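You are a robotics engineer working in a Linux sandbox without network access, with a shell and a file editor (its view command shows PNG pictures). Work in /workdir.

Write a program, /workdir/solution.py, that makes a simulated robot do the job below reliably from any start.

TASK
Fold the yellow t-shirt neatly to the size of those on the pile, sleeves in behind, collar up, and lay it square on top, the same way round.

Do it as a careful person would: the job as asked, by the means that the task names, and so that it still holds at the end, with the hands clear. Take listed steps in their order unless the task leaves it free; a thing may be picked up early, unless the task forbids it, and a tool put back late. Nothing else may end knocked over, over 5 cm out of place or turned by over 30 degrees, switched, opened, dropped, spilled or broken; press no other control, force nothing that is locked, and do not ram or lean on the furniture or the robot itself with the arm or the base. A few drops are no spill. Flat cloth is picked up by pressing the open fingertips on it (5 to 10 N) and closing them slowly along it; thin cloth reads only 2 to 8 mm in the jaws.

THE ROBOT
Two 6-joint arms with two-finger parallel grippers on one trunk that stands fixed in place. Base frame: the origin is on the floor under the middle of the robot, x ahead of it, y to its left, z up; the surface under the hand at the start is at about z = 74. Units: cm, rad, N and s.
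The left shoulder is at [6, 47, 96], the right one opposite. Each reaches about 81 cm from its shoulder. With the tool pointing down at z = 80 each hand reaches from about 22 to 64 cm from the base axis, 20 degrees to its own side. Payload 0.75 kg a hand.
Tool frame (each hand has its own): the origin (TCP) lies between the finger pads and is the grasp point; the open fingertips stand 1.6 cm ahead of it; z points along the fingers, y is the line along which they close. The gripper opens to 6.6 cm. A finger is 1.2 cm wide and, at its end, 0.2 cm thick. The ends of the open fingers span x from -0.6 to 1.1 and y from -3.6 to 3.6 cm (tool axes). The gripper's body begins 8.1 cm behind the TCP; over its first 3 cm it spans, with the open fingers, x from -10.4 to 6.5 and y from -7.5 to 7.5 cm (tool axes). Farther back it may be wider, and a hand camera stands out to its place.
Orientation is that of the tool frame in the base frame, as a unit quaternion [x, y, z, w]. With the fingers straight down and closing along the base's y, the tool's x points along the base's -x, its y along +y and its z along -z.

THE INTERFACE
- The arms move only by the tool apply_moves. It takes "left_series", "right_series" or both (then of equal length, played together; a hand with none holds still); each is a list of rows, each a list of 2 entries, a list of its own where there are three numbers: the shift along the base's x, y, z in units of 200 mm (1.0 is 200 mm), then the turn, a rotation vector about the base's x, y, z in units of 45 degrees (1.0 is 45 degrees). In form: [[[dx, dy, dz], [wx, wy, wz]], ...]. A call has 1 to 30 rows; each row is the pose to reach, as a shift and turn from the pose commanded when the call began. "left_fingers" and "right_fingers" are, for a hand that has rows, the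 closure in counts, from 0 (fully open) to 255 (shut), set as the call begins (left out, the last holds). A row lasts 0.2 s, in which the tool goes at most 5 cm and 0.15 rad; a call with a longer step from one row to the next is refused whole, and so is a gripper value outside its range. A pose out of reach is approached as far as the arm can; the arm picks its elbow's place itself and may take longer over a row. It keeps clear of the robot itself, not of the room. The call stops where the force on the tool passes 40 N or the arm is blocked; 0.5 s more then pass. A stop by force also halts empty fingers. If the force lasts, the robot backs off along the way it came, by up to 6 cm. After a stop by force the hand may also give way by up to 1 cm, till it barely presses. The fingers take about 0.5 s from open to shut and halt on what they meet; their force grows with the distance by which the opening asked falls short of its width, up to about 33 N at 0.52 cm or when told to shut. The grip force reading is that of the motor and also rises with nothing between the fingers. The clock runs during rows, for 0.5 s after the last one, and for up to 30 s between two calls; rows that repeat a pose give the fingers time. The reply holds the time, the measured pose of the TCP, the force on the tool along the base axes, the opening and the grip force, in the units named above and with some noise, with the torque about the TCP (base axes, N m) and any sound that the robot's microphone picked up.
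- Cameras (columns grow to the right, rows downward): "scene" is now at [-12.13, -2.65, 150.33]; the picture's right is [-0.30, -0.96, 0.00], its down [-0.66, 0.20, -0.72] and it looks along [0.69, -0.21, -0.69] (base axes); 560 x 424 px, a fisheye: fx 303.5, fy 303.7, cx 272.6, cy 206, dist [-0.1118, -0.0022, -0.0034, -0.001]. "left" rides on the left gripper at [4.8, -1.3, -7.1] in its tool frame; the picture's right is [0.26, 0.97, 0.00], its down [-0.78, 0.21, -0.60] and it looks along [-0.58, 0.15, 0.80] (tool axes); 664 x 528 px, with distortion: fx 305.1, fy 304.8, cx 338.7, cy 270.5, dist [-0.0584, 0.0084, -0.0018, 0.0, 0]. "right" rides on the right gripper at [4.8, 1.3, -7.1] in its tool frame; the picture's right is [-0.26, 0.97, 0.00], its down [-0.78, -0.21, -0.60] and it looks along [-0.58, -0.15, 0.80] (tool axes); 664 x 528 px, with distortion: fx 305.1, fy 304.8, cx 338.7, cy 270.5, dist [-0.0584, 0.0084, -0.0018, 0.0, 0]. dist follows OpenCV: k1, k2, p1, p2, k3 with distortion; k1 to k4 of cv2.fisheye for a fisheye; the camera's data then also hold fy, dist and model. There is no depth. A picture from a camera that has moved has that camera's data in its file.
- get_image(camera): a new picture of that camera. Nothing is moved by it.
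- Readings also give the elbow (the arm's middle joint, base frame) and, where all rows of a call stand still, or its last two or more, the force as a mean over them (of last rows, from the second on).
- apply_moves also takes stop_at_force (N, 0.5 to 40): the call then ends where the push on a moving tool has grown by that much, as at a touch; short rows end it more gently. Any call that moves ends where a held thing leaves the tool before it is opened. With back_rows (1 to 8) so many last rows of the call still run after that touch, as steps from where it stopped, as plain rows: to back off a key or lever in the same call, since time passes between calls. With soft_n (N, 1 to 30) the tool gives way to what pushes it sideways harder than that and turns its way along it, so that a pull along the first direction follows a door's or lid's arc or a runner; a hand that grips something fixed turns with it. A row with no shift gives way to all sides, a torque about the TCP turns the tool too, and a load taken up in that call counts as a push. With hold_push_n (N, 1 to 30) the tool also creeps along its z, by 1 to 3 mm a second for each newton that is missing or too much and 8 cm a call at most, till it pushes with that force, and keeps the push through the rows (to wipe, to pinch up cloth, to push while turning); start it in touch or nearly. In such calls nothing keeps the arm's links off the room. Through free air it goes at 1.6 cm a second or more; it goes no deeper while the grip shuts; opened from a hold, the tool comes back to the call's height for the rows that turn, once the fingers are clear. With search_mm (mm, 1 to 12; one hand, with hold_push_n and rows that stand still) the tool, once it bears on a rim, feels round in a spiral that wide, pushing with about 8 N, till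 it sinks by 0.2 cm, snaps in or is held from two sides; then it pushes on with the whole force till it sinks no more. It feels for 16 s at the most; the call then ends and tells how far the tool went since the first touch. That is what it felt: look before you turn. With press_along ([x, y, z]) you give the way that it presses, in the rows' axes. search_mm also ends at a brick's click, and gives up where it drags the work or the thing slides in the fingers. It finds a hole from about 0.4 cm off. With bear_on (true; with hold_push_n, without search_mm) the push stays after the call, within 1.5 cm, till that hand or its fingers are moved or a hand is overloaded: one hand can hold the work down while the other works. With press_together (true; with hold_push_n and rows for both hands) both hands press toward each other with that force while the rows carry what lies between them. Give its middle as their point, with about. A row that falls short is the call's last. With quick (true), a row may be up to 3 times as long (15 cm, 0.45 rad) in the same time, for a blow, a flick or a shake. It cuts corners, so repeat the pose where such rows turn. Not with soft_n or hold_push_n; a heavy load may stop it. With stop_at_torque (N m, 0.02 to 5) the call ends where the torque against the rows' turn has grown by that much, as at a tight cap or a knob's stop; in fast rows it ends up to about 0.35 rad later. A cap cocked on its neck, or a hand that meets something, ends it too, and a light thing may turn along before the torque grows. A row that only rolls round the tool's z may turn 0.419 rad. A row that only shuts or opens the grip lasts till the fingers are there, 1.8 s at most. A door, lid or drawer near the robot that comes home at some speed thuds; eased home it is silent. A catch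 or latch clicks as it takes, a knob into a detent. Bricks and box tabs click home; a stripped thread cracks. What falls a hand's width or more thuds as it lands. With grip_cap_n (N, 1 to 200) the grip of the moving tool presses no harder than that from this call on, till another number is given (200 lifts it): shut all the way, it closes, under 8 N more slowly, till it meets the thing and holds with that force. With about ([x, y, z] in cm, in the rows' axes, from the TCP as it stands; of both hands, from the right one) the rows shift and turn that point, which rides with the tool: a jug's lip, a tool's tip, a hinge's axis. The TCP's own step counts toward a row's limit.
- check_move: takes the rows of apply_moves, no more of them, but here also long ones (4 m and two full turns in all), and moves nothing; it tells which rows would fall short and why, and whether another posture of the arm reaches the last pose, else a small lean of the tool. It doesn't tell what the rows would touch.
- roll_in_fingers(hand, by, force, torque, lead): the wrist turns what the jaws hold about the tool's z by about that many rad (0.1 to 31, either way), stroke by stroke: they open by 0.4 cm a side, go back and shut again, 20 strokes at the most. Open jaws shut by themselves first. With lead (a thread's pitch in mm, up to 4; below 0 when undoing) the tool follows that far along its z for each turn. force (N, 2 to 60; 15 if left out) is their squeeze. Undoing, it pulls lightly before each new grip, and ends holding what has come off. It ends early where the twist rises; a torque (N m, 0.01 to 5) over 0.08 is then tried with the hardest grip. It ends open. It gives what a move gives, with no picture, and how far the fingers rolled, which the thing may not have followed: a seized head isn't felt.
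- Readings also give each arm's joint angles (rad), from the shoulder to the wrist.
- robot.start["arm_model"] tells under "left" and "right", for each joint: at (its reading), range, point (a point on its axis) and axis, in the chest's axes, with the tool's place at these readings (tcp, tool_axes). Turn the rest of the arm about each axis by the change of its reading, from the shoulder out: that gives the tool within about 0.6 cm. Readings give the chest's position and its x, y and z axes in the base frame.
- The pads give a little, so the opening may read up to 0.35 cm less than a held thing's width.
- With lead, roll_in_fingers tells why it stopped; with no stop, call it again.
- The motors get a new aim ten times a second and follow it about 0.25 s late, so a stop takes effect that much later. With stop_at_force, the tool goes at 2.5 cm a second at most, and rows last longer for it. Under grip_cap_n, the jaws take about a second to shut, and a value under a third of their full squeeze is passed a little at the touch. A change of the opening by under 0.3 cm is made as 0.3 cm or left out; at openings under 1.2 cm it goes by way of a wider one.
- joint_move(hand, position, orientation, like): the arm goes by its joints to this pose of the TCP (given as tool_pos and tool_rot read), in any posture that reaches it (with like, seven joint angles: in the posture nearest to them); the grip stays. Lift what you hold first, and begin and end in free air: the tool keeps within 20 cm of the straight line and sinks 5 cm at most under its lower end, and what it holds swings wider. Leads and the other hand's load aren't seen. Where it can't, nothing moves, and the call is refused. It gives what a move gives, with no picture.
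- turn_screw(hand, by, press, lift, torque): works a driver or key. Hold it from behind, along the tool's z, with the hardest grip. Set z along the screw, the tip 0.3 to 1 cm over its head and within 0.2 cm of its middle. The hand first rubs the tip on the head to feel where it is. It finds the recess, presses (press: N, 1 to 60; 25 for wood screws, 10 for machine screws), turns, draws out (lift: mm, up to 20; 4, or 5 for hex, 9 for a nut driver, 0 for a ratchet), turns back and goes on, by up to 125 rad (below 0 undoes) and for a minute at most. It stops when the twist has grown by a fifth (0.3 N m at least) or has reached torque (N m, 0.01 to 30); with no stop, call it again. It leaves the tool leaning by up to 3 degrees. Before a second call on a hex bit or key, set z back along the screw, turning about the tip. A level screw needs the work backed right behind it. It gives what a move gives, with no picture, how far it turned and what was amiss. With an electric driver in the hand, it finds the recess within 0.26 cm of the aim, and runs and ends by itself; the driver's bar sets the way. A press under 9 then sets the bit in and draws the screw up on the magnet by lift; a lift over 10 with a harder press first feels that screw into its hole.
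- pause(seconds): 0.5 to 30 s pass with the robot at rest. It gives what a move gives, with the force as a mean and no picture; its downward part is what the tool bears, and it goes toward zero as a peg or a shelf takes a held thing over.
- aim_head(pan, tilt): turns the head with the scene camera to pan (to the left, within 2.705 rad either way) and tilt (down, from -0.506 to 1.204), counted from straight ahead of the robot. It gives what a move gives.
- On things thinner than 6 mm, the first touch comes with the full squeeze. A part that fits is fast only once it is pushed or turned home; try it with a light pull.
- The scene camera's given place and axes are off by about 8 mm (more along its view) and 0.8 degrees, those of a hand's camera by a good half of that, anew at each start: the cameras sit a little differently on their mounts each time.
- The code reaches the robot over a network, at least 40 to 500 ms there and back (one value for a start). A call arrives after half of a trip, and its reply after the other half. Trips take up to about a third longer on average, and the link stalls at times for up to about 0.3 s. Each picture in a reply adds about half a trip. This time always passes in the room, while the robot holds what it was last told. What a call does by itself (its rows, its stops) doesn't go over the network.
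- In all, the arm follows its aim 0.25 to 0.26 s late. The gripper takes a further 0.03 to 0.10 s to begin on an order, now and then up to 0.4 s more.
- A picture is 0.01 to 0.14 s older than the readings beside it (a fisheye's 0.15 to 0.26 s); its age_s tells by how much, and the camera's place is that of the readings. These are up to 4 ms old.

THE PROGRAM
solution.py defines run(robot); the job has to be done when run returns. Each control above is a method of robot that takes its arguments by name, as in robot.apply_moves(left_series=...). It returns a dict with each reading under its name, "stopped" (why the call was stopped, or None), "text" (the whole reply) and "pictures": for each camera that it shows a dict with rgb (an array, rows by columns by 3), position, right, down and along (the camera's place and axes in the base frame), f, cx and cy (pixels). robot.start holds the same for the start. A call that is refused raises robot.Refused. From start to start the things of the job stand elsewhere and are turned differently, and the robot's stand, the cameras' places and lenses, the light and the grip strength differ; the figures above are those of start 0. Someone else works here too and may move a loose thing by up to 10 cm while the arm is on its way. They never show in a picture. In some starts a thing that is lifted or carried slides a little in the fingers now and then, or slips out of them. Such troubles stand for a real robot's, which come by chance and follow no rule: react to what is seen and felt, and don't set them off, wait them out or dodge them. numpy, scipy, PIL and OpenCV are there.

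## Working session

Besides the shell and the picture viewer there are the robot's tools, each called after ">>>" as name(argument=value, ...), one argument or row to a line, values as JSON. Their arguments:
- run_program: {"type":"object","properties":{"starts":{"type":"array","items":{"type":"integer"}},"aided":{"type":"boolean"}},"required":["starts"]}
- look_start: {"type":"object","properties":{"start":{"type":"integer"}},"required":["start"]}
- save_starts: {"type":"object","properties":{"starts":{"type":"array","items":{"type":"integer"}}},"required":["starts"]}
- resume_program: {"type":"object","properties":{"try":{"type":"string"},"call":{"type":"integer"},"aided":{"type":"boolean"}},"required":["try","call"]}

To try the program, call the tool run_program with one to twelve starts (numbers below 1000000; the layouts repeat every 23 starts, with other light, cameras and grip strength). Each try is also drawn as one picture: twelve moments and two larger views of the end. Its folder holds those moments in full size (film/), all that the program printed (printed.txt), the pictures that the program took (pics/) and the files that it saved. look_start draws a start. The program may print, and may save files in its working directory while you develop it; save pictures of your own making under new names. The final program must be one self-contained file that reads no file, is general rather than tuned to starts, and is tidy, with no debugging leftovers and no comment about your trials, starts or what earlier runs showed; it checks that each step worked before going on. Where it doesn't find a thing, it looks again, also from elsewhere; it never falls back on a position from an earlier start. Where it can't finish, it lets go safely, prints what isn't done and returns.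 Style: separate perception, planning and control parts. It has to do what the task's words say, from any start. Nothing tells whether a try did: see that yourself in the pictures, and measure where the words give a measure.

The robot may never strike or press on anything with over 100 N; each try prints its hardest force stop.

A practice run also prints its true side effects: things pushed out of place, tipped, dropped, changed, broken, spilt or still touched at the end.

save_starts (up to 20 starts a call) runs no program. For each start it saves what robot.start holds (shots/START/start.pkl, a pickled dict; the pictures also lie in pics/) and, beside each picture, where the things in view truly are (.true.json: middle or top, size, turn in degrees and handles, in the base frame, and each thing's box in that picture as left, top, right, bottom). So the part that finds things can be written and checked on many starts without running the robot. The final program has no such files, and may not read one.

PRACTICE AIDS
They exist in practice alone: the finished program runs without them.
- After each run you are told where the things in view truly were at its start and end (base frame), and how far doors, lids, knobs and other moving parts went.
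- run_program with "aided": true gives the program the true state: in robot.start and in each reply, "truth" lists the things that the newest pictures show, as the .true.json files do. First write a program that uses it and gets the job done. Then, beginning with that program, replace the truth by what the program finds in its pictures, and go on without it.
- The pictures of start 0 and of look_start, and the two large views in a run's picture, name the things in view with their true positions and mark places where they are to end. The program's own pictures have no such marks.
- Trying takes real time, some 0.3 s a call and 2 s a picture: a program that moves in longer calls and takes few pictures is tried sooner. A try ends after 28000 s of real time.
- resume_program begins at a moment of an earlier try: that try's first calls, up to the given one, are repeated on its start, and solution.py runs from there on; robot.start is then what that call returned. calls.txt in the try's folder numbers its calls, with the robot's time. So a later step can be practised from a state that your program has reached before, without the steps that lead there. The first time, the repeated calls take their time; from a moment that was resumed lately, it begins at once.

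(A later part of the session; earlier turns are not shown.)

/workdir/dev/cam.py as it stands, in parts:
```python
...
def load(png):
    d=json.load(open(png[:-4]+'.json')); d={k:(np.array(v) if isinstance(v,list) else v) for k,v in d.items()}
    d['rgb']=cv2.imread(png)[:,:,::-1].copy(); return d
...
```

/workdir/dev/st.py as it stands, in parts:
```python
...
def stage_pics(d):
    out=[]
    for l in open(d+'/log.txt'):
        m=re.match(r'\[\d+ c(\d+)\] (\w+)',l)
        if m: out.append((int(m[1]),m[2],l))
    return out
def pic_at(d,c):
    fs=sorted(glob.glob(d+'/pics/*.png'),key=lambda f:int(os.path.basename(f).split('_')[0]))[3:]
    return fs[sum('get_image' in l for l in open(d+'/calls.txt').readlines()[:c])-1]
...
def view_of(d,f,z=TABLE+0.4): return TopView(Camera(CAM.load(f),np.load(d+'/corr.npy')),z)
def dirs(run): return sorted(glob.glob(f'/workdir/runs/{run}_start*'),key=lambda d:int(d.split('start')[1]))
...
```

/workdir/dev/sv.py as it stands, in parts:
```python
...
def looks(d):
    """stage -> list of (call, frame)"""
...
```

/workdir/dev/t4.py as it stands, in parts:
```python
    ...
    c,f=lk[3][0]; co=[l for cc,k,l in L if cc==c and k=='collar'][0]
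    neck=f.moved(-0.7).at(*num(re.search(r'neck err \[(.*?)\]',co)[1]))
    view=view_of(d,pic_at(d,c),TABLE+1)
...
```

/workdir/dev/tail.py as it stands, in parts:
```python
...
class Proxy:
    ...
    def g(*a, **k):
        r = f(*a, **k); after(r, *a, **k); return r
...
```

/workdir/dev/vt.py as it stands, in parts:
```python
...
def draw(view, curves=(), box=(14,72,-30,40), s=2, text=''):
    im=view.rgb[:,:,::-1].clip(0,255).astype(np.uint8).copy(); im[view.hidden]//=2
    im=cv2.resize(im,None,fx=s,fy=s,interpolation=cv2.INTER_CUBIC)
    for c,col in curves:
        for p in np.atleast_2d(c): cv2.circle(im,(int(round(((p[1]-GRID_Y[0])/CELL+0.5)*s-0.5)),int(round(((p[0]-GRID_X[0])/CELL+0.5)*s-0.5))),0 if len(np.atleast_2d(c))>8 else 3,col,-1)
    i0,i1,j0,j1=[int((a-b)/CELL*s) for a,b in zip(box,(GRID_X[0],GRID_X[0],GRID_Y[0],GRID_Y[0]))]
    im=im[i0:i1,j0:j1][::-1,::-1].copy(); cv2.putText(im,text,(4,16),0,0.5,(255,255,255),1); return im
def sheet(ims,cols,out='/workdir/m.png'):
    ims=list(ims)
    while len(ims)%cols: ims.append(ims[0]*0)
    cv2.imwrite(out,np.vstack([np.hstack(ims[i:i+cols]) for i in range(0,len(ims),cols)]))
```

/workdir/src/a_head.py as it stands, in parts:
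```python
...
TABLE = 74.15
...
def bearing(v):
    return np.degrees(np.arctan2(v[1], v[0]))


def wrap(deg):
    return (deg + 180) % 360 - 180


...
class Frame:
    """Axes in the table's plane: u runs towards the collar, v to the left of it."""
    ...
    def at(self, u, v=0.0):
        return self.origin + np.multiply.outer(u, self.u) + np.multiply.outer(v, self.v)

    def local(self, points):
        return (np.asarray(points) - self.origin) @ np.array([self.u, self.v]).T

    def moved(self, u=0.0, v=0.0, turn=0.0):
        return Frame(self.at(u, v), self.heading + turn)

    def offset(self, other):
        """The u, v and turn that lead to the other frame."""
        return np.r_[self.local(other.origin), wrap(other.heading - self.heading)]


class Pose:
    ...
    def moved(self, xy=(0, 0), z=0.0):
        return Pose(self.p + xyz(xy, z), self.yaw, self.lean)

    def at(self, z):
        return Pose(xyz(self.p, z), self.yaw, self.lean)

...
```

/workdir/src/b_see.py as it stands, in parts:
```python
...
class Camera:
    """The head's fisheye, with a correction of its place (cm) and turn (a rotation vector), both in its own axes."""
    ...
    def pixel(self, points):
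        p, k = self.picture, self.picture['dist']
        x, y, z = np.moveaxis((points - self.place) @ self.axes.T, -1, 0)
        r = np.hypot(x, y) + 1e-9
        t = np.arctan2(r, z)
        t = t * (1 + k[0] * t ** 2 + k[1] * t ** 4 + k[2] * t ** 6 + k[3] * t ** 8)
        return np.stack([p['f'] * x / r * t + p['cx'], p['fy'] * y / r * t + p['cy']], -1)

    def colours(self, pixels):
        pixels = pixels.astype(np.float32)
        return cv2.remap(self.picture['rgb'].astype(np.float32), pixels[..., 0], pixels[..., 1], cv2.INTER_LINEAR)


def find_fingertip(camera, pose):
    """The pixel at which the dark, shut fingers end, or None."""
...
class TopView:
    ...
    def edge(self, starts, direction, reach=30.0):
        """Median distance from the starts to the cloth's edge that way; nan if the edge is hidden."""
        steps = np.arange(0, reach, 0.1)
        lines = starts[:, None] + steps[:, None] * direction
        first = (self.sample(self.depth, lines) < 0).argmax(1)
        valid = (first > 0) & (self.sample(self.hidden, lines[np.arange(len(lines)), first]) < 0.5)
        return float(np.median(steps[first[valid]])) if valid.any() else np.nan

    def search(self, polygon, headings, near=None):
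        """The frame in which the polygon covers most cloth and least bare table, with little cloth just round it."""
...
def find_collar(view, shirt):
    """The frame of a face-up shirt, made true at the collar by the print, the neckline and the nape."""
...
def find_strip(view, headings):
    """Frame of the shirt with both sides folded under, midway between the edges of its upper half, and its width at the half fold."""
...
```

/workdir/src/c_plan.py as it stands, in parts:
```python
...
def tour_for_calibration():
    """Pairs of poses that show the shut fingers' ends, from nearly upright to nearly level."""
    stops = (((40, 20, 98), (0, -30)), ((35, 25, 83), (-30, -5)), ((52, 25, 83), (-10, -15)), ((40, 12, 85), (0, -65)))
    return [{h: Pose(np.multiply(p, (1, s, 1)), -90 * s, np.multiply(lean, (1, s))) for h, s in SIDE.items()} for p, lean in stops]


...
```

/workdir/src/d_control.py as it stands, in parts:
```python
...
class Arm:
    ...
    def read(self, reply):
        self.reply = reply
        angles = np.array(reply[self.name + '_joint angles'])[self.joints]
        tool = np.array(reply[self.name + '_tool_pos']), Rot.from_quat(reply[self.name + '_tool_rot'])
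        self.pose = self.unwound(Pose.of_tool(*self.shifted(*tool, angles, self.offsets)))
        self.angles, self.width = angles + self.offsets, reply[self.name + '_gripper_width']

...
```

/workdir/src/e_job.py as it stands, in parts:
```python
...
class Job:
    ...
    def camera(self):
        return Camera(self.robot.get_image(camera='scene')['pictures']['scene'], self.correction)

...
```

View /workdir/m0.png

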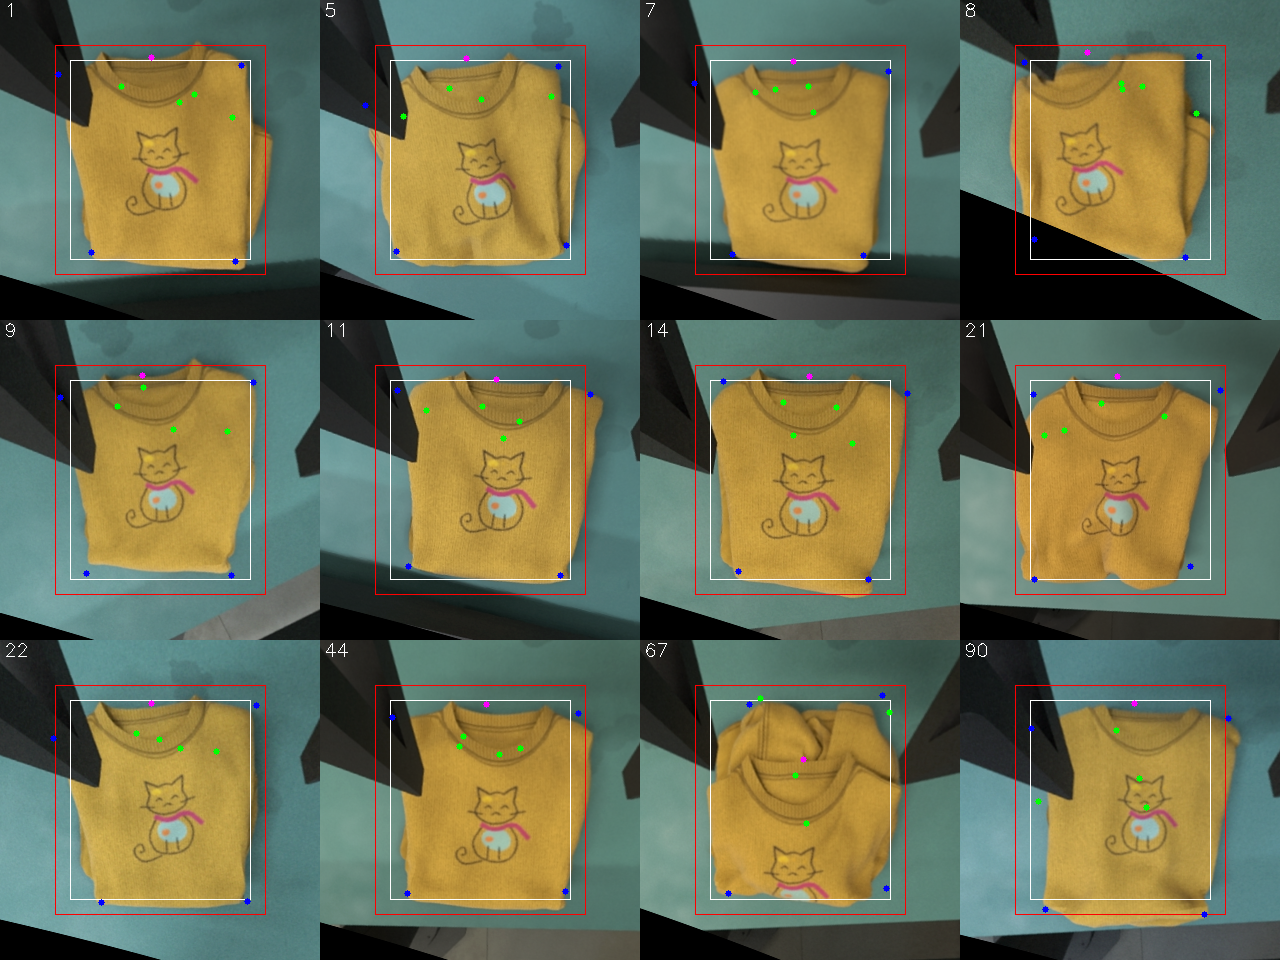

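```bash
cd /workdir; python - <<'E'
import pickle
c=pickle.load(open('runs/028_start7/close.pkl','rb'))
import json
print(json.dumps(c['things'],indent=0).replace('\n',' '))
E
ls runs/028_start7 runs/028_start7/film | head -50; cat runs/028_start7/printed.txt | head -30; cat dev/st.py dev/vt.py | head -80
```

```text
[ { "name": "yellow t-shirt", "centre": [ 28.8, -29.6, 79.6 ], "corners": [ [ 36.4, -19.0, 77.1 ], [ 19.5, -23.7, 79.2 ], [ 20.1, -36.7, 80.7 ], [ 38.6, -38.3, 78.7 ] ], "top_z": 81.7, "own_corners": [ [ 36.2, -27.1, 78.6 ], [ 34.1, -31.0, 79.0 ], [ 35.8, -25.1, 79.5 ], [ 36.7, -30.4, 78.2 ] ], "lies_open": 0.28, "neck": [ 39.1, -28.7, 78.1 ] }, [ { "name": "folded yellow t-shirt", "centre": [ 29.3, -29.9, 77.0 ], "size": [ 18.0, 19.9, 2.0 ], "yaw": -87.0, "tilt": 0, "foot_top_z": [ 76.0, 78.1 ] }, { "name": "folded yellow t-shirt", "centre": [ 30.4, -28.8, 75.0 ], "size": [ 18.0, 19.9, 2.0 ], "yaw": -87.0, "tilt": 0, "foot_top_z": [ 73.7, 76.2 ] } ] ]
runs/028_start7:
calls.txt
close.pkl
corr.npy
corr_true.npy
film
film.png
log.txt
pics
printed.txt
solution.py

runs/028_start7/film:
00_0s.png
01_17s.png
02_33s.png
03_60s.png
04_95s.png
05_125s.png
06_152s.png
07_194s.png
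08_234s.png
09_284s.png
10_305s.png
11_325s.png
"""st.py run stage cols box scale : top views at the look that precedes a 'shirt' log line (stage index, -1 last)"""
from vt import *
import re,os
def stage_pics(d):
    out=[]
    for l in open(d+'/log.txt'):
        m=re.match(r'\[\d+ c(\d+)\] (\w+)',l)
        if m: out.append((int(m[1]),m[2],l))
    return out
def pic_at(d,c):
    fs=sorted(glob.glob(d+'/pics/*.png'),key=lambda f:int(os.path.basename(f).split('_')[0]))[3:]
    return fs[sum('get_image' in l for l in open(d+'/calls.txt').readlines()[:c])-1]
def after_lay(d,k):
    """the first look after the k-th carry (1-based)"""
    L=stage_pics(d); idx=[i for i,x in enumerate(L) if x[1]=='laid']
    if len(idx)<k: return None
    nxt=[x for x in L[idx[k-1]:] if x[1] in('shirt','pile','outline','Traceback')]
    return pic_at(d,nxt[0][0]) if nxt else None
def view_of(d,f,z=TABLE+0.4): return TopView(Camera(CAM.load(f),np.load(d+'/corr.npy')),z)
def dirs(run): return sorted(glob.glob(f'/workdir/runs/{run}_start*'),key=lambda d:int(d.split('start')[1]))
BOX={1:(16,72,-18,46),2:(16,66,-14,30),3:(16,66,-2,30),4:(18,52,-34,0)}
if __name__=='__main__':
    ims=[]; run,cols,s=sys.argv[1],int(sys.argv[2]),float(sys.argv[3]); ks=list(map(int,sys.argv[4:]))
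    for k in ks:
      for d in dirs(run):
        f=after_lay(d,k)
        if f: ims.append(draw(view_of(d,f,TABLE+(4.5 if k==4 else 0.4)),box=BOX[min(ks)],s=s,text=d.split('start')[1]))
    sheet(ims,cols)
import sys, json, glob, time, pickle
sys.path.insert(0,'/workdir/dev')
import cam as CAM
for _f in sorted(glob.glob('/workdir/src/[a-e]_*.py')): exec(compile(open(_f).read(),_f,'exec'))
np.set_printoptions(precision=2, suppress=True, linewidth=200)
def draw(view, curves=(), box=(14,72,-30,40), s=2, text=''):
    im=view.rgb[:,:,::-1].clip(0,255).astype(np.uint8).copy(); im[view.hidden]//=2
    im=cv2.resize(im,None,fx=s,fy=s,interpolation=cv2.INTER_CUBIC)
    for c,col in curves:
        for p in np.atleast_2d(c): cv2.circle(im,(int(round(((p[1]-GRID_Y[0])/CELL+0.5)*s-0.5)),int(round(((p[0]-GRID_X[0])/CELL+0.5)*s-0.5))),0 if len(np.atleast_2d(c))>8 else 3,col,-1)
    i0,i1,j0,j1=[int((a-b)/CELL*s) for a,b in zip(box,(GRID_X[0],GRID_X[0],GRID_Y[0],GRID_Y[0]))]
    im=im[i0:i1,j0:j1][::-1,::-1].copy(); cv2.putText(im,text,(4,16),0,0.5,(255,255,255),1); return im
def sheet(ims,cols,out='/workdir/m.png'):
    ims=list(ims)
    while len(ims)%cols: ims.append(ims[0]*0)
    cv2.imwrite(out,np.vstack([np.hstack(ims[i:i+cols]) for i in range(0,len(ims),cols)]))
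```

```bash
cd /workdir; python dev/sv.py 034 6 3 6; 
```

```text
   4 [8.2 8.  7.8 7.9 7.9 7.8 7.7 7.4] [7.7 8.  7.9 7.7 7.5 7.2 7.5 7.7] len 37.8
   7 [8.1 7.9 7.6 7.3 7.  6.7 6.4 5.9] [8.1 7.9 7.8 7.7 7.6 7.8 7.8 7.9] len 37.9
   8 [8.4 8.5 8.  7.9 7.9 8.  7.7 7.5] [8.6 8.5 8.3 7.9 7.8 8.1 8.6 8. ] len 37.7
   9 [8.5 8.4 8.1 7.9 7.9 7.6 7.2 6.4] [8.5 8.4 8.3 7.9 8.  7.9 7.3 7. ] len 38.0
  15 [8.1 8.  7.7 7.4 7.4 7.1 6.8 6.4] [8.2 8.2 7.9 7.5 7.5 7.3 7.1 8. ] len 38.1
  16 [8.  8.1 7.9 7.8 7.7 7.4 7.  6.8] [8.2 8.1 8.  7.9 7.7 7.8 7.7 8.2] len 38.0
  17 [8.6 8.4 8.2 8.  7.8 7.5 7.1 6.6] [8.7 8.5 8.2 8.  7.8 7.9 7.8 7.9] len 38.1
  20 [7.7 7.5 7.3 7.1 7.  6.9 6.7 6.5] [7.6 7.6 7.2 7.2 7.2 7.2 7.1 7.1] len 38.3
  21 [8.4 8.2 7.4 6.7 7.4 8.3 8.6 8.4] [8.7 8.4 8.  7.5 7.1 6.9 6.9 6.9] len 36.4
  22 [8.1 8.1 8.  7.8 7.6 7.1 6.9 6.5] [8.1 8.  7.6 7.5 7.6 7.8 8.  8.1] len 37.8
```

View /workdir/m.png

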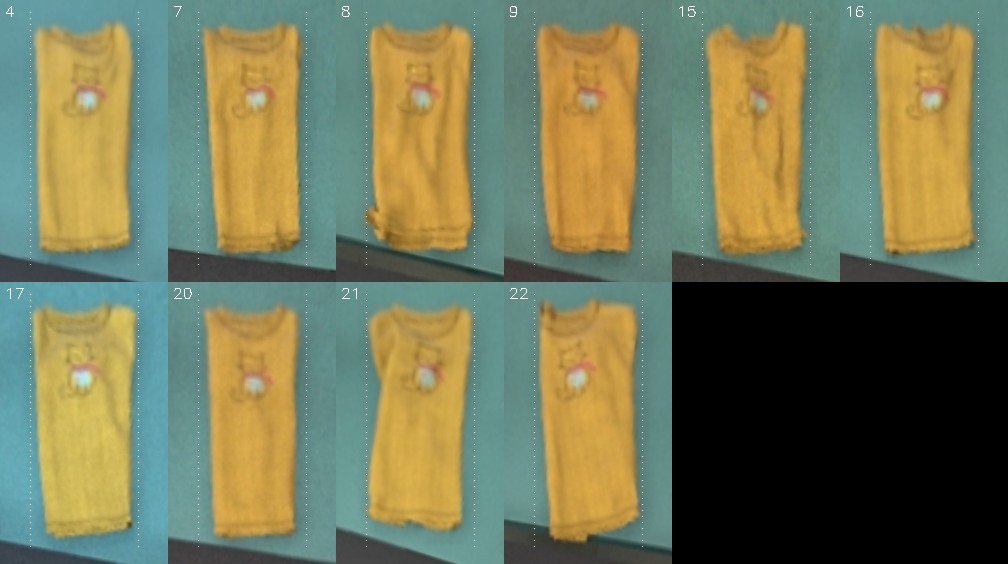

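```bash
cd /workdir; ls dev; ls runs/034_start18/pics | head -20; head -14 runs/034_start18/calls.txt | cut -c1-200; cat runs/034_start18/pics/003_scene.json | head -40; grep -h "calibration error" runs/0{28,32,34}_*/log.txt | cut -c1-90; 
```

```text
an3.py
an3b.py
an7.py
an8.py
calib.pkl
cam.py
cmp.py
corr019.pkl
ctl.py
cu.py
dry.py
e1.py
e2.py
e3.py
e4.py
e5.py
e6.py
e7.py
e8.py
e9.py
edge.py
g1.py
head8.py
kin.py
lay.py
lib0.py
lib1.py
mk.py
mk2.py
mkx.py
mont.py
om.py
ops.py
p1.py
pw.py
st.py
sv.py
t1.py
t2.py
t3.py
t4.py
t5.py
tail.py
v1.py
v2.py
v3.py
v4.py
v5.py
v6.py
v7.py
v8.py
v9.py
vt.py
w1.py
w10.py
w2.py
w3.py
w4.py
w5.py
w6.py
w7.py
w8.py
w9.py
watch.py
x1.py
x2.py
z1.py
z2.py
z3.py
z4.py
000_left.json
000_left.png
000_right.json
000_right.png
000_scene.json
000_scene.png
003_scene.json
003_scene.png
005_scene.json
005_scene.png
007_scene.json
007_scene.png
009_scene.json
009_scene.png
011_scene.json
011_scene.png
013_scene.json
013_scene.png
015_scene.json
015_scene.png
1 1.3 s aim_head
2 4.8 s apply_moves
3 5.0 s get_image
4 7.2 s apply_moves
5 7.4 s get_image
6 9.2 s apply_moves
7 9.4 s get_image
8 12.0 s apply_moves
9 12.2 s get_image
10 15.7 s apply_moves
11 15.9 s get_image
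12 17.3 s apply_moves
13 17.5 s get_image
14 21.4 s apply_moves
{"position": [-12.51, -0.01, 149.17], "right": [-0.0014, -1.0, 0.0], "down": [-0.7843, 0.0011, -0.6203], "along": [0.6203, -0.0009, -0.7843], "f": 303.5, "cx": 272.6, "cy": 206.0, "fy": 303.7, "dist": [-0.1118, -0.0022, -0.0034, -0.001], "model": "fisheye", "age_s": 0.236}[16 c11] calibration error [-0.2  0.1 -0.3  0.1 -0.2  0.1 -0.2  0.2] raw [-1.7 -0.1 -2.2 -
[14 c11] calibration error [ 0.2 -0.1  0.3  0.   0.3  0.   0.4  0.1] raw [-0.2 -0.1  0.1  
[15 c11] calibration error [-0.2  0.2 -0.2  0.3 -0.2  0.4 -0.1  0.5] raw [0.4 0.4 0.5 0.6 
[14 c11] calibration error [ 0.1  0.1 -0.   0.1  0.1  0.3 -0.   0.6] raw [-0.3 -0.5 -0.4 -
[17 c11] calibration error [-0.1  0.1  0.1  0.1 -0.2  0.1 -0.3  0.1] raw [-0.8  0.7 -0.5  
[18 c11] calibration error [-0.2  0.2 -0.2  0.2 -0.3  0.3 -0.4  0.4] raw [-1.9  0.9 -1.9  
[17 c11] calibration error [0.1 0.1 0.3 0.1 0.1 0.1 0.  0.1] raw [ 1.5  0.3  1.9  0.2  1.3
[19 c11] calibration error [0.3 0.  0.5 0.1 0.3 0.2 0.3 0.3] raw [ 2.2 -1.3  2.9 -1.2  2.8
[15 c11] calibration error [ 0.1 -0.   0.2  0.1  0.3  0.   0.4 -0. ] raw [-0.  -0.4  0.3 -
[15 c11] calibration error [-0.  -0.4  0.1 -0.3  0.2 -0.4  0.4 -0.7] raw [-0.5  0.7 -0.2  
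[16 c11] calibration error [-0.1  0.2 -0.1  0.1 -0.2  0.4 -0.4  0.6] raw [ 0.5 -1.8  0.1 -
[16 c11] calibration error [ 0.   0.1 -0.1  0.1 -0.1  0.2 -0.2  0.4] raw [ 0.1  0.6 -0.2  
[18 c11] calibration error [-0.1  0.3 -0.   0.4 -0.1  0.4 -0.2  0.5] raw [-1.4 -1.1 -1.4 -
[18 c11] calibration error [ 0.2  0.   0.4  0.1  0.2  0.   0.2 -0. ] raw [ 0.6  0.9  0.7  
[16 c11] calibration error [0.2 0.2 0.6 0.5 0.4 0.1 0.8 0. ] raw [-1.8 -1.  -1.7 -1.2 -1.9
[15 c11] calibration error [ 0.3 -0.   0.1 -0.1  0.1  0.2 -0.1  0.5] raw [1.  0.9 1.1 0.9 
[15 c11] calibration error [0.1 0.  0.  0.  0.  0.2 0.  0.3] raw [-0.4  0.3 -0.7  0.3 -0.4
[14 c11] calibration error [ 0.1 -0.   0.1 -0.1 -0.  -0.  -0.1 -0. ] raw [-0.7  0.4 -0.6  
[15 c11] calibration error [-0.1 -0.1 -0.1 -0.1 -0.2 -0.1 -0.2 -0.1] raw [ 0.5 -1.1  0.6 -
[14 c11] calibration error [0.1 0.2 0.4 0.4 0.3 0.3 0.5 0.3] raw [-1.7  0.8 -2.   0.8 -1.9
[14 c11] calibration error [ 0.   0.1 -0.1  0.1 -0.1  0.3 -0.1  0.6] raw [-0.3 -0.5 -0.4 -
[15 c11] calibration error [-0.1  0.2 -0.   0.2 -0.2  0.2 -0.3  0.2] raw [-1.4  2.2 -1.3  
[18 c11] calibration error [0.2 0.1 0.4 0.1 0.1 0.1 0.1 0.1] raw [ 1.5  0.3  2.   0.2  1.3
[16 c11] calibration error [-0.   0.2 -0.1  0.1 -0.1  0.3 -0.2  0.4] raw [ 0.5 -1.8  0.1 -
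[14 c11] calibration error [ 0.2 -0.1  0.3  0.   0.3  0.   0.4  0.1] raw [-0.2 -0.1  0.1  
[15 c11] calibration error [0.1 0.  0.1 0.  0.1 0.2 0.  0.3] raw [-0.4  0.3 -0.7  0.4 -0.4
[14 c11] calibration error [ 0.1  0.   0.2  0.1  0.2 -0.1  0.3 -0.3] raw [-0.2  0.8  0.   
[14 c11] calibration error [ 0.1 -0.   0.1 -0.1 -0.  -0.  -0.1 -0.1] raw [-0.6  0.4 -0.6  
[16 c11] calibration error [1.4 0.5 1.  1.1 1.8 1.4 2.3 2.4] raw [-0.3  0.5 -0.1  0.4 -0.4
[14 c11] calibration error [0.1 0.2 0.4 0.4 0.3 0.2 0.6 0.2] raw [-1.7  0.8 -2.   0.8 -1.9
[14 c11] calibration error [ 0.1  0.1 -0.1  0.1 -0.   0.3 -0.2  0.7] raw [-0.3 -0.5 -0.4 -
[17 c11] calibration error [-0.   0.1  0.2  0.  -0.1  0.1 -0.2  0.1] raw [-0.8  0.8 -0.5  
[19 c11] calibration error [-0.2  0.2 -0.2  0.3 -0.1  0.3  0.   0.3] raw [0.1 1.4 0.4 1.8 
[15 c11] calibration error [ 0.2 -0.1  0.2  0.   0.3  0.   0.5 -0. ] raw [-0.  -0.4  0.2 -
[15 c11] calibration error [ 0.  -0.6  0.3 -0.4  0.4 -0.7  0.9 -1.2] raw [-0.5  0.7 -0.2  
[16 c11] calibration error [-0.1  0.2 -0.1  0.2 -0.2  0.3 -0.4  0.5] raw [ 0.5 -1.8  0.1 -
```

```bash
cd /workdir; cat > dev/ft.py <<'E'
"""ft.py dir... : fingertip sightings (nominal tour poses)"""
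from vt import *
class P0: pass
ims=[]
for d in sys.argv[1:]:
    for k,poses in zip((3,5,7,9),tour_for_calibration()):
        cam=Camera(CAM.load(f'{d}/pics/{k:03d}_scene.png'))
        for h,pose in poses.items():
            px=find_fingertip(cam,pose); c=cam.pixel(pose.p); S=3;R=26
            M=np.float32([[S,0,-S*(c[0]-R)],[0,S,-S*(c[1]-R)]])
            im=cv2.warpAffine(cam.picture['rgb'][:,:,::-1].copy(),M,(2*R*S,2*R*S),flags=cv2.INTER_CUBIC)
            cv2.circle(im,(R*S,R*S),2,(255,255,255),-1)
            if px is not None: cv2.circle(im,tuple(np.int32(M@[*px,1])),2,(0,0,255),-1)
            ims.append(im)
sheet(ims,8)
E
python dev/ft.py runs/034_start18 runs/034_start8 runs/028_start8 runs/034_start4 runs/034_start16
```

```text
Traceback (most recent call last):
  File "/workdir/dev/ft.py", line 7, in <module>
    cam=Camera(CAM.load(f'{d}/pics/{k:03d}_scene.png'))
               ~~~~~~~~^^^^^^^^^^^^^^^^^^^^^^^^^^^^^^^
  File "/workdir/dev/cam.py", line 3, in load
    d=json.load(open(png[:-4]+'.json')); d={k:(np.array(v) if isinstance(v,list) else v) for k,v in d.items()}
                ~~~~^^^^^^^^^^^^^^^^^^
FileNotFoundError: [Errno 2] No such file or directory: 'runs/034_start4/pics/003_scene.json'
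```

View /workdir/m.png

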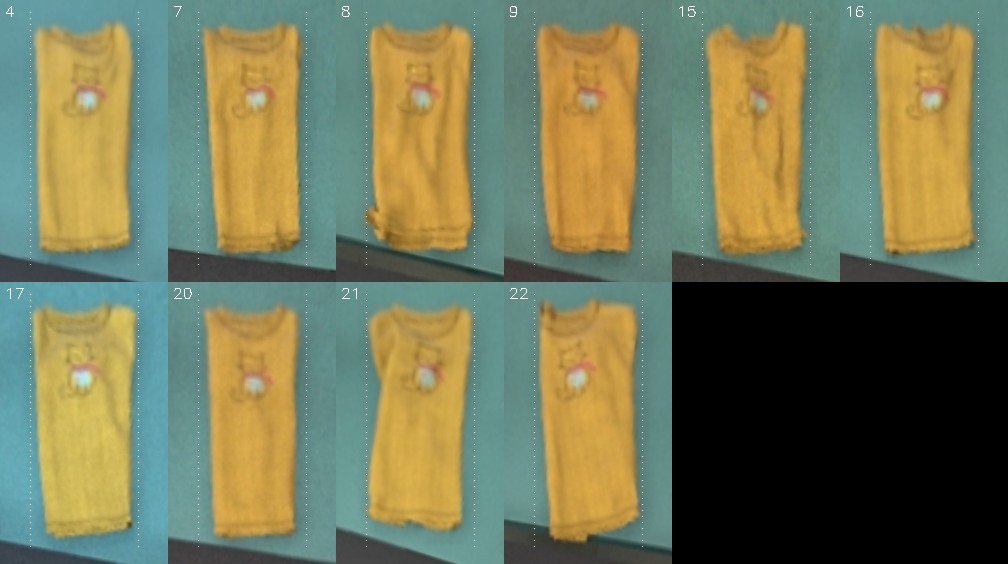

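```bash
cd /workdir; python - <<'E'
s=open('dev/ft.py').read()
s=s.replace("for k,poses in zip((3,5,7,9),tour_for_calibration()):","for k,poses in zip(sorted(glob.glob(d+'/pics/*_scene.png'))[1:],tour_for_calibration()):").replace("f'{d}/pics/{k:03d}_scene.png'","k")
open('dev/ft.py','w').write(s)
E
python dev/ft.py runs/034_start18 runs/034_start8 runs/028_start8 runs/034_start4 runs/034_start16 && echo ok
```

```text
ok
```

View /workdir/m.png

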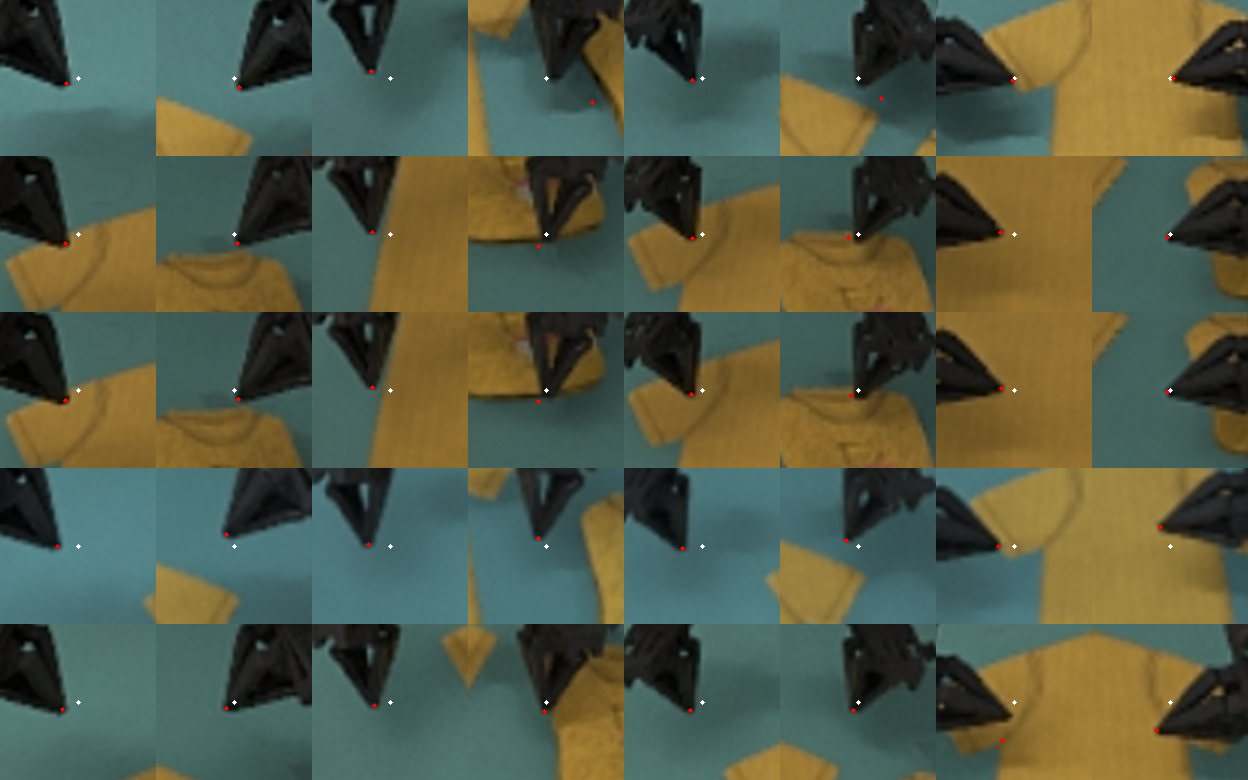

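```bash
cd /workdir; cat > dev/ft2.py <<'E'
from vt import *
def find_fingertip2(camera, pose):
    tip, root = camera.pixel(np.array([pose.p, pose.p - 3 * pose.along]))
    axes = Frame(tip, bearing(tip - root))
    u, v = np.meshgrid(np.arange(-22, 20, 0.25), np.arange(-22, 22, 0.25), indexing='ij')
    light = cv2.GaussianBlur(camera.colours(axes.at(u, v)).max(-1), (0, 0), 2)
    black, ground = np.percentile(light, 2), np.percentile(light[u > 8], 20)
    labels, count = ndimage.label(ndimage.binary_opening(light < 0.75 * black + 0.25 * ground, iterations=3))
    if not count or black > 0.6 * ground:
        return None
    core = labels == 1 + np.bincount(labels[labels > 0] - 1).argmax()
    distance = ndimage.distance_transform_edt(~core) * 0.25
    round_end = (u > u[core].max() - 1) & (np.abs(distance - 3) < 0.5)
    finger = (distance < 2.5) & (light < (black + np.median(light[round_end])) / 2) | core
    end = u[finger].max()
    return axes.at(end, v[finger & (u > end - 3)].mean()) if end < u.max() - 3 else None
if __name__=='__main__':
  ims=[];D=[]; seen=set()
  for d in sorted(glob.glob('/workdir/runs/0[23]*_start*'))[::-1]:
    import os
    s=d.split('start')[1]
    if not os.path.exists(d+'/corr.npy') or int(d.split('/')[-1][:3])<24: continue
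    for k,poses in zip(sorted(glob.glob(d+'/pics/*_scene.png'))[1:],tour_for_calibration()):
        cam=Camera(CAM.load(k))
        for h,pose in poses.items():
            a=find_fingertip(cam,pose); b=find_fingertip2(cam,pose); c=cam.pixel(pose.p); S=4;R=16
            tip, root = cam.pixel(np.array([pose.p, pose.p - 3 * pose.along])); ax=Frame(a if a is not None else tip, bearing(tip - root))
            e=ax.local(b) if a is not None and b is not None else np.array([99,99])
            D.append(e)
            if np.linalg.norm(e)>1.0 and (s,k[-13:],h) not in seen:
                seen.add((s,k[-13:],h))
                M=np.float32([[S,0,-S*(c[0]-R)],[0,S,-S*(c[1]-R)]])
                im=cv2.warpAffine(cam.picture['rgb'][:,:,::-1].copy(),M,(2*R*S,2*R*S),flags=cv2.INTER_CUBIC)
                if a is not None: cv2.circle(im,tuple(np.int32(M@[*a,1])),2,(0,0,255),-1)
                if b is not None: cv2.circle(im,tuple(np.int32(M@[*b,1])),2,(0,255,0),-1)
                ims.append(im)
  D=np.array(D); print(len(D),np.median(D,0),np.percentile(np.linalg.norm(D,axis=1),[50,75,90,95]),len(ims)); sheet(ims[:50],10)
E
python dev/ft2.py
```

```text
604 [-0.    0.01] [0.25 0.25 0.81 8.31] 34
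```

View /workdir/m.png

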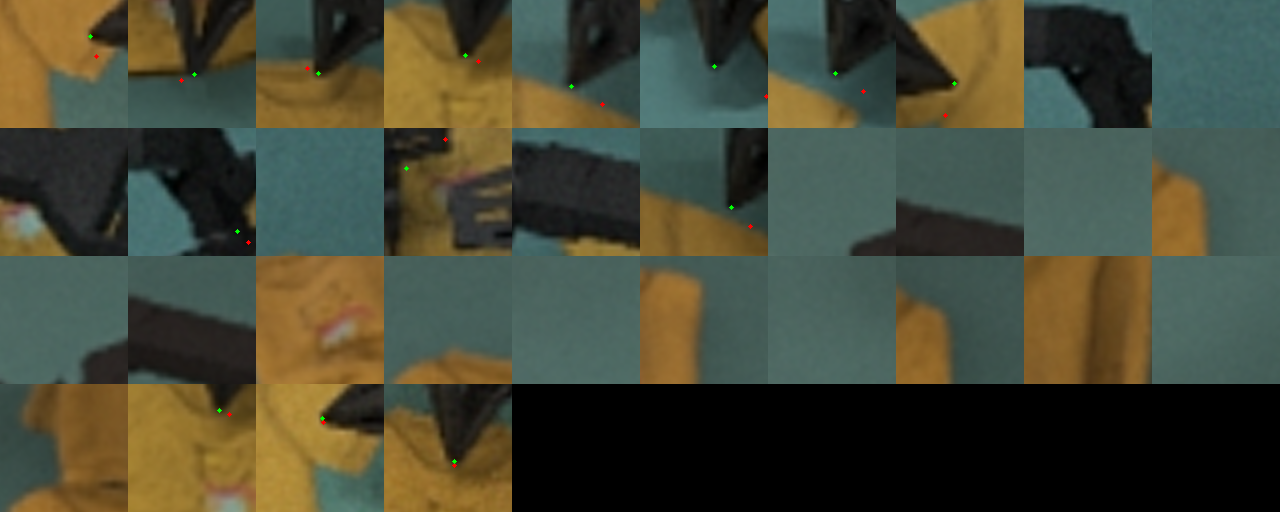

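```bash
cd /workdir; cat > dev/dr.py <<'E'
from st import *
num=lambda s:np.array(list(map(float,s.split())))
ims=[]
for r in ('028','032','034'):
  for d in dirs(r):
    L=stage_pics(d); ls=[x for x in L if x[1]=='shirt' or (x[1]=='picked')]
    if not any('DrawOut' in l for _,_,l in L): continue
    out=[]
    for c,k,l in ls:
        if k=='picked':
            out.append(l.split('] ')[1][7:].strip())
            if 'TurnOver' in l: break
            continue
        m=re.search(r'\((-?[\d.]+),(-?[\d.]+),(-?\d+)\)',l); f=Frame((float(m[1]),float(m[2])),float(m[3]))
        hem=num(re.search(r'hem \[(.*?)\]',l)[1]).reshape(2,2); out.append(str(f.at(*hem.T)[:,0].round(1))); last=c
        if len(out)==3: ims.append(draw(view_of(d,pic_at(d,c)),box=(14,64,f.origin[1]-26,f.origin[1]+26),s=1,text=d.split('start')[1]))
    print(d[-11:],*out)
sheet(ims,6)
E
python dev/dr.py
```

```text
032_start10 [20.2 21.7] DrawOut True 0.33 0.37 [26.5 25.4] TurnOver True 0.22 0.33
032_start13 [20.1 20. ] DrawOut True 0.39 0.38 [26.5 26.3] TurnOver True 0.29 0.38
032_start15 [20.1 20.1] DrawOut True 0.34 0.37 [25.9 25.9] TurnOver True 0.24 0.26
032_start17 [20.2 20.1] DrawOut True 0.32 0.4 [25.2 25.6] TurnOver True 0.22 0.36
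/034_start7 [20.  20.2] DrawOut True 0.42 0.31 [25.3 26.7] TurnOver True 0.21 0.26
034_start11 [18.9 20.1] DrawOut True 0.31 0.31 [25.4 26.3] DrawOut True 0.37 0.31 [31.8 27.8] DrawOut True 0.47 0.25 [34.9 32.2] DrawOut True 0.31 0.19
034_start15 [20.2 20.1] DrawOut True 0.31 0.39 [25.9 26.1] TurnOver True 0.2 0.34
034_start16 [20.1 20.2] DrawOut True 0.36 0.3 [25.6 25.8] TurnOver True 0.27 0.24
034_start17 [20.2 20.1] DrawOut True 0.32 0.32 [25.1 25.7] TurnOver True 0.18 0.29
```

View /workdir/m.png

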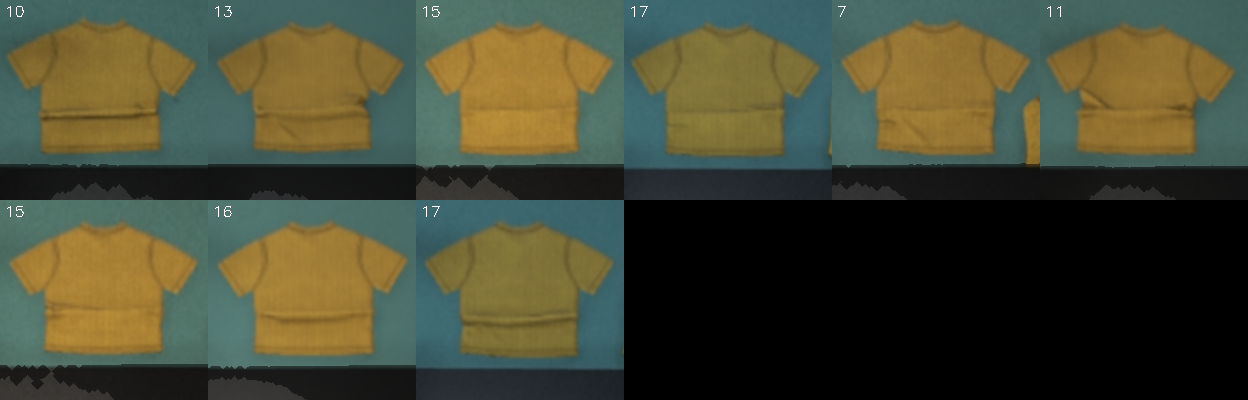

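```bash
cd /workdir; cat > dev/pu.py <<'E'
from st import *
num=lambda s:np.array(list(map(float,s.split())))
for r in sys.argv[1:]:
  for d in dirs(r):
    L=stage_pics(d); P=[]
    for c,k,l in L:
        if k=='pile':
            m=re.search(r'\((-?[\d.]+),(-?[\d.]+),(-?\d+)\)',l); f=Frame((float(m[1]),float(m[2])),float(m[3]))
            t=[f.moved(*num(x)) for x in re.findall(r'true \[(.*?)\]',l)]
            if len(t)==2: P.append(t)
    if len(P)<3: continue
    zs=[float(x) for c,k,l in L if k=='shoved' for x in re.findall(r'>([\d.]+)',l)]
    print(d[-7:],L[0][2].split('{')[-1][:26].strip(),'n',sum(k=='shoved' for _,k,_ in L),'rel0',P[0][0].offset(P[0][1]).round(1),'rel1',P[-1][0].offset(P[-1][1]).round(1),'top',P[0][0].offset(P[-1][0]).round(1),'low',P[0][1].offset(P[-1][1]).round(1),'z',zs and (min(zs),max(zs)))
E
python dev/pu.py 034
cat > dev/t6.py <<'E'
from sv import *
num=lambda s:np.array(list(map(float,s.split())))
for r in sys.argv[1:]:
  for d in dirs(r):
    lk=looks(d)
    if 2 not in lk or 3 not in lk: continue
    c,f=lk[2][-1]; l=[l for cc,k,l in stage_pics(d) if cc==c and k=='shirt'][0]
    neck=f.moved(-0.7).at(*num(re.search(r'neck err \[(.*?)\]',l)[1]))
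    view=view_of(d,pic_at(d,c)); 
    try: col=find_collar(view,f)
    except Trouble as t: print(d[-7:],t); continue
    e=col.moved(-0.7).local(neck)
    left=[view.edge(col.at(u+np.linspace(-1,1,5)),col.v) for u in(-4.7,-12)]
    c3,f3=lk[3][0]; l=[l for cc,k,l in stage_pics(d) if cc==c3 and k=='shirt'][0]
    m=re.search(r'\((-?[\d.]+),(-?[\d.]+),(-?\d+)\)',l); g=Frame((float(m[1]),float(m[2])),float(m[3]))
    neck3=g.moved(-0.7).at(*num(re.search(r'neck err \[(.*?)\]',l)[1])); v3=view_of(d,pic_at(d,c3),TABLE+1); s,w=find_strip(v3,[g.heading])
    print(d[-11:],'outline frame err',f.moved(-0.7).local(neck).round(1),'collar err',e.round(1),'dh %.0f'%wrap(col.heading-f.heading),'left edge',np.round(left,1),'| strip neck',s.local(neck3).round(1),'w',np.round([v3.edge(s.at(-4.7+np.linspace(-1,1,5)),k*s.v) for k in(1,-1)],1),round(w,1))
E
python dev/t6.py 028 032 034
```

```text
_start4 'V': 0, 'PUSH_LEAN': 0, 'C n 4 rel0 [ 0.6 -0.7 -2. ] rel1 [0.4 0.9 0. ] top [-0.9 -0.5  0.4] low [-1.2  1.1  2.4] z (74.4, 75.4)
_start7 'V': 1, 'PUSH_LEAN': -4, ' n 3 rel0 [ 0.6 -0.7 -3. ] rel1 [ 0.6  0.6 -1. ] top [-0.2  1.2  0.7] low [-0.3  2.5  2.7] z (73.9, 74.8)
_start8 'V': 2, 'PUSH_LEAN': 7, 'C n 5 rel0 [ 0.7 -0.3 -3. ] rel1 [ 0.7  0.3 -3. ] top [-0.3  0.  -5.6] low [-0.3  0.5 -5.6] z (74.7, 75.9)
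_start9 'V': 3, 'PUSH_LEAN': 0, 'C n 4 rel0 [-0.  -0.8 -2. ] rel1 [-0.   0.9  0. ] top [-0.4 -1.   2.6] low [-0.5  0.7  4.6] z (74.3, 75.3)
start15 'V': 5, 'PUSH_LEAN': 7, 'C n 4 rel0 [ 0.2 -0.8 -2. ] rel1 [0.3 0.8 1. ] top [-0.  -0.6  7.2] low [-0.1  1.1 10.2] z (74.4, 75.4)
start16 'V': 6, 'PUSH_LEAN': 0, 'C n 4 rel0 [ 0.5 -0.7 -3. ] rel1 [0.3 0.8 1. ] top [-0.2 -0.2  0.1] low [-0.5  1.3  4.1] z (74.4, 75.2)
start17 'V': 7, 'PUSH_LEAN': -4, ' n 3 rel0 [ 0.5 -0.7 -3. ] rel1 [ 0.6  0.9 -1. ] top [-1.   1.3  5.4] low [-1.1  2.9  7.4] z (74.0, 74.6)
start20 'V': 9, 'PUSH_LEAN': 0, 'C n 4 rel0 [ 0.5 -0.7 -2. ] rel1 [ 0.1  2.2 -5. ] top [0.5 0.6 4.7] low [-0.3  3.5  1.7] z (73.6, 75.1)
start21 'V': 10, 'PUSH_LEAN': -4, n 4 rel0 [ 0.4 -0.7 -3. ] rel1 [ 0.2  0.6 -1. ] top [-0.5 -1.6 -3.1] low [-0.6 -0.3 -1.1] z (74.3, 74.7)
start22 'V': 11, 'PUSH_LEAN': 7, ' n 4 rel0 [ 0.7 -0.4 -2. ] rel1 [0.5 1.9 0. ] top [-0.1  0.7 -2.9] low [-0.3  3.  -0.9] z (74.4, 75.1)
/028_start1 outline frame err [-0.4  1.1] collar err [ 1.7 -0.7] dh 10 left edge [7.8 8.6] | strip neck [2.4 0.4] w [8.1 8. ] 14.8
/028_start5 outline frame err [-0.7  0.5] collar err [-2.4  0.6] dh 0 left edge [8.3 7.8] | strip neck [-2.1 -0.8] w [8.7 8.8] 15.8
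/028_start7 outline frame err [-0.7  0.2] collar err [-1.8  0.3] dh 3 left edge [8.2 7.8] | strip neck [-1.8  0.7] w [8.2 8.2] 14.4
/028_start8 outline frame err [-0.5  1.5] collar err [2.1 0.7] dh 2 left edge [7.1 6.9] | strip neck [1.8 0.7] w [8.2 8.3] 15.4
/028_start9 outline frame err [-0.6  0.2] collar err [-1.3  1.8] dh 4 left edge [8.6 7.9] | strip neck [-1.6  1.1] w [7.7 7.6] 14.2
028_start11 outline frame err [-0.9  0.1] collar err [-1.9  0.6] dh 7 left edge [9.4 9.3] | strip neck [-1.9 -0. ] w [9.  8.9] 16.1
028_start14 outline frame err [-0.1  0.7] collar err [-1.1 -0.9] dh 2 left edge [7.2 6.7] | strip neck [-1.1 -0.3] w [7.7 7.7] 14.2
028_start21 outline frame err [-0.9  0.5] collar err [-0.9  0.5] dh 13 left edge [8.9 8. ] | strip neck [-1.  -0.5] w [9.4 9.5] 15.8
028_start22 outline frame err [-0.5  0.2] collar err [ 0.1 -0. ] dh 1 left edge [8.7 7.5] | strip neck [ 0.2 -0.1] w [8.3 8.3] 15.0
028_start44 outline frame err [-1.   0.2] collar err [ 1. -1.] dh 11 left edge [8.8 8.4] | strip neck [ 2.1 -0.8] w [8.9 8.9] 15.7
028_start67 outline frame err [-0.9  0.5] collar err [-5.4  3.4] dh 8 left edge [8.3 8.9] | strip neck [-6.5  2. ] w [8.1 8.1] 16.7
028_start90 outline frame err [-2.5  0.1] collar err [-2.3 -1. ] dh 5 left edge [9.1 8.3] | strip neck [-0.8 -2.8] w [8.4 8.3] 15.4
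/032_start0 outline frame err [-0.6  1.3] collar err [-1.   0.3] dh 3 left edge [6.6 6.8] | strip neck [-0.5  1.3] w [7.5 7.5] 14.4
/032_start2 outline frame err [-0.7  1.5] collar err [-0.7  0.5] dh 3 left edge [6.7 6.4] | strip neck [-0.5  1.2] w [7.  7.1] 13.6
/032_start3 outline frame err [-0.9  1. ] collar err [-0.5 -0.1] dh 1 left edge [6.6 5.8] | strip neck [-0.7  0.3] w [7.2 7.2] 13.9
/032_start5 outline frame err [-0.9  1.3] collar err [-1.2  0.3] dh -3 left edge [6.6 5.7] | strip neck [-1.1  1. ] w [7.5 7.4] 13.5
/032_start9 outline frame err [-0.8  1.1] collar err [-0.9  0.3] dh -1 left edge [6.9 5.8] | strip neck [-0.7  0.5] w [7.1 7. ] 13.8
032_start10 outline frame err [-1.2 -0.1] collar err [-2.5 -0.1] dh 3 left edge [8.  7.4] | strip neck [-2.2  0.5] w [7.7 7.7] 14.4
032_start12 outline frame err [-0.8 -0. ] collar err [-1.2  0.1] dh 2 left edge [9.  8.3] | strip neck [-1.1 -0.8] w [8.5 8.4] 14.8
032_start13 outline frame err [-0.4  1.3] collar err [-0.8  1. ] dh 8 left edge [8.7 8.7] | strip neck [-0.4  0.8] w [8.5 8.6] 15.4
032_start15 outline frame err [-0.5  0.9] collar err [ 0.4 -1. ] dh -6 left edge [5.9 4.9] | strip neck [-0.6  1. ] w [8.1 8.1] 12.4
032_start17 outline frame err [-0.7  0.8] collar err [-1.1 -0.3] dh -2 left edge [7.4 6. ] | strip neck [-0.8  0.1] w [8.6 8.6] 15.4
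032_start20 outline frame err [-0.9  2.3] collar err [-1.7  1. ] dh 4 left edge [7.3 7.3] | strip neck [-2.1  1.1] w [7.9 7.9] 14.4
032_start21 outline frame err [-0.8  0.5] collar err [-0.9  0.2] dh 13 left edge [8.7 8.4] | strip neck [-0.1  0. ] w [8.  7.9] 14.1
/034_start4 outline frame err [-0.3  0.4] collar err [-0.8 -0.1] dh 3 left edge [8.2 7.9] | strip neck [-0.6  0.3] w [8.  7.9] 15.6
/034_start7 outline frame err [-0.3  0.1] collar err [-0.6  0.2] dh 1 left edge [8.8 8.2] | strip neck [-0.5 -0. ] w [8.  8.1] 14.8
/034_start8 outline frame err [-0.8  1.6] collar err [-0.7  0.4] dh 6 left edge [7.6 7.3] | strip neck [-0.7  1.3] w [8.5 8.5] 15.8
/034_start9 outline frame err [-0.5  1. ] collar err [-1.2 -0.3] dh -1 left edge [7.3 6.3] | strip neck [-0.7  0.7] w [8.5 8.5] 15.9
034_start15 outline frame err [-1.2  1.9] collar err [-0.4  0.2] dh 3 left edge [6.8 6.3] | strip neck [-1.6  0.7] w [8.3 8.2] 15.0
034_start16 outline frame err [-0.3  0.7] collar err [-1.   0.5] dh 3 left edge [8.2 8.1] | strip neck [-0.7  0.7] w [8.1 8.2] 15.5
034_start17 outline frame err [-0.4  1.7] collar err [-0.8  0.5] dh 3 left edge [7.2 6.7] | strip neck [-0.3  1.4] w [8.5 8.5] 15.8
034_start20 outline frame err [-0.6  0.8] collar err [-0.8 -0.3] dh -2 left edge [7.  6.4] | strip neck [-1.1  0.3] w [7.6 7.6] 14.2
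034_start21 outline frame err [-0.5  0.1] collar err [-0.4  0.4] dh 3 left edge [8.8 6.5] | strip neck [-0.2 -1.1] w [8.5 8.4] 14.4
034_start22 outline frame err [-0.6  4.7] collar err [-1.   0.2] dh 10 left edge [4.1 5.1] | strip neck [-0.5  4.1] w [8.1 8.1] 15.4
```

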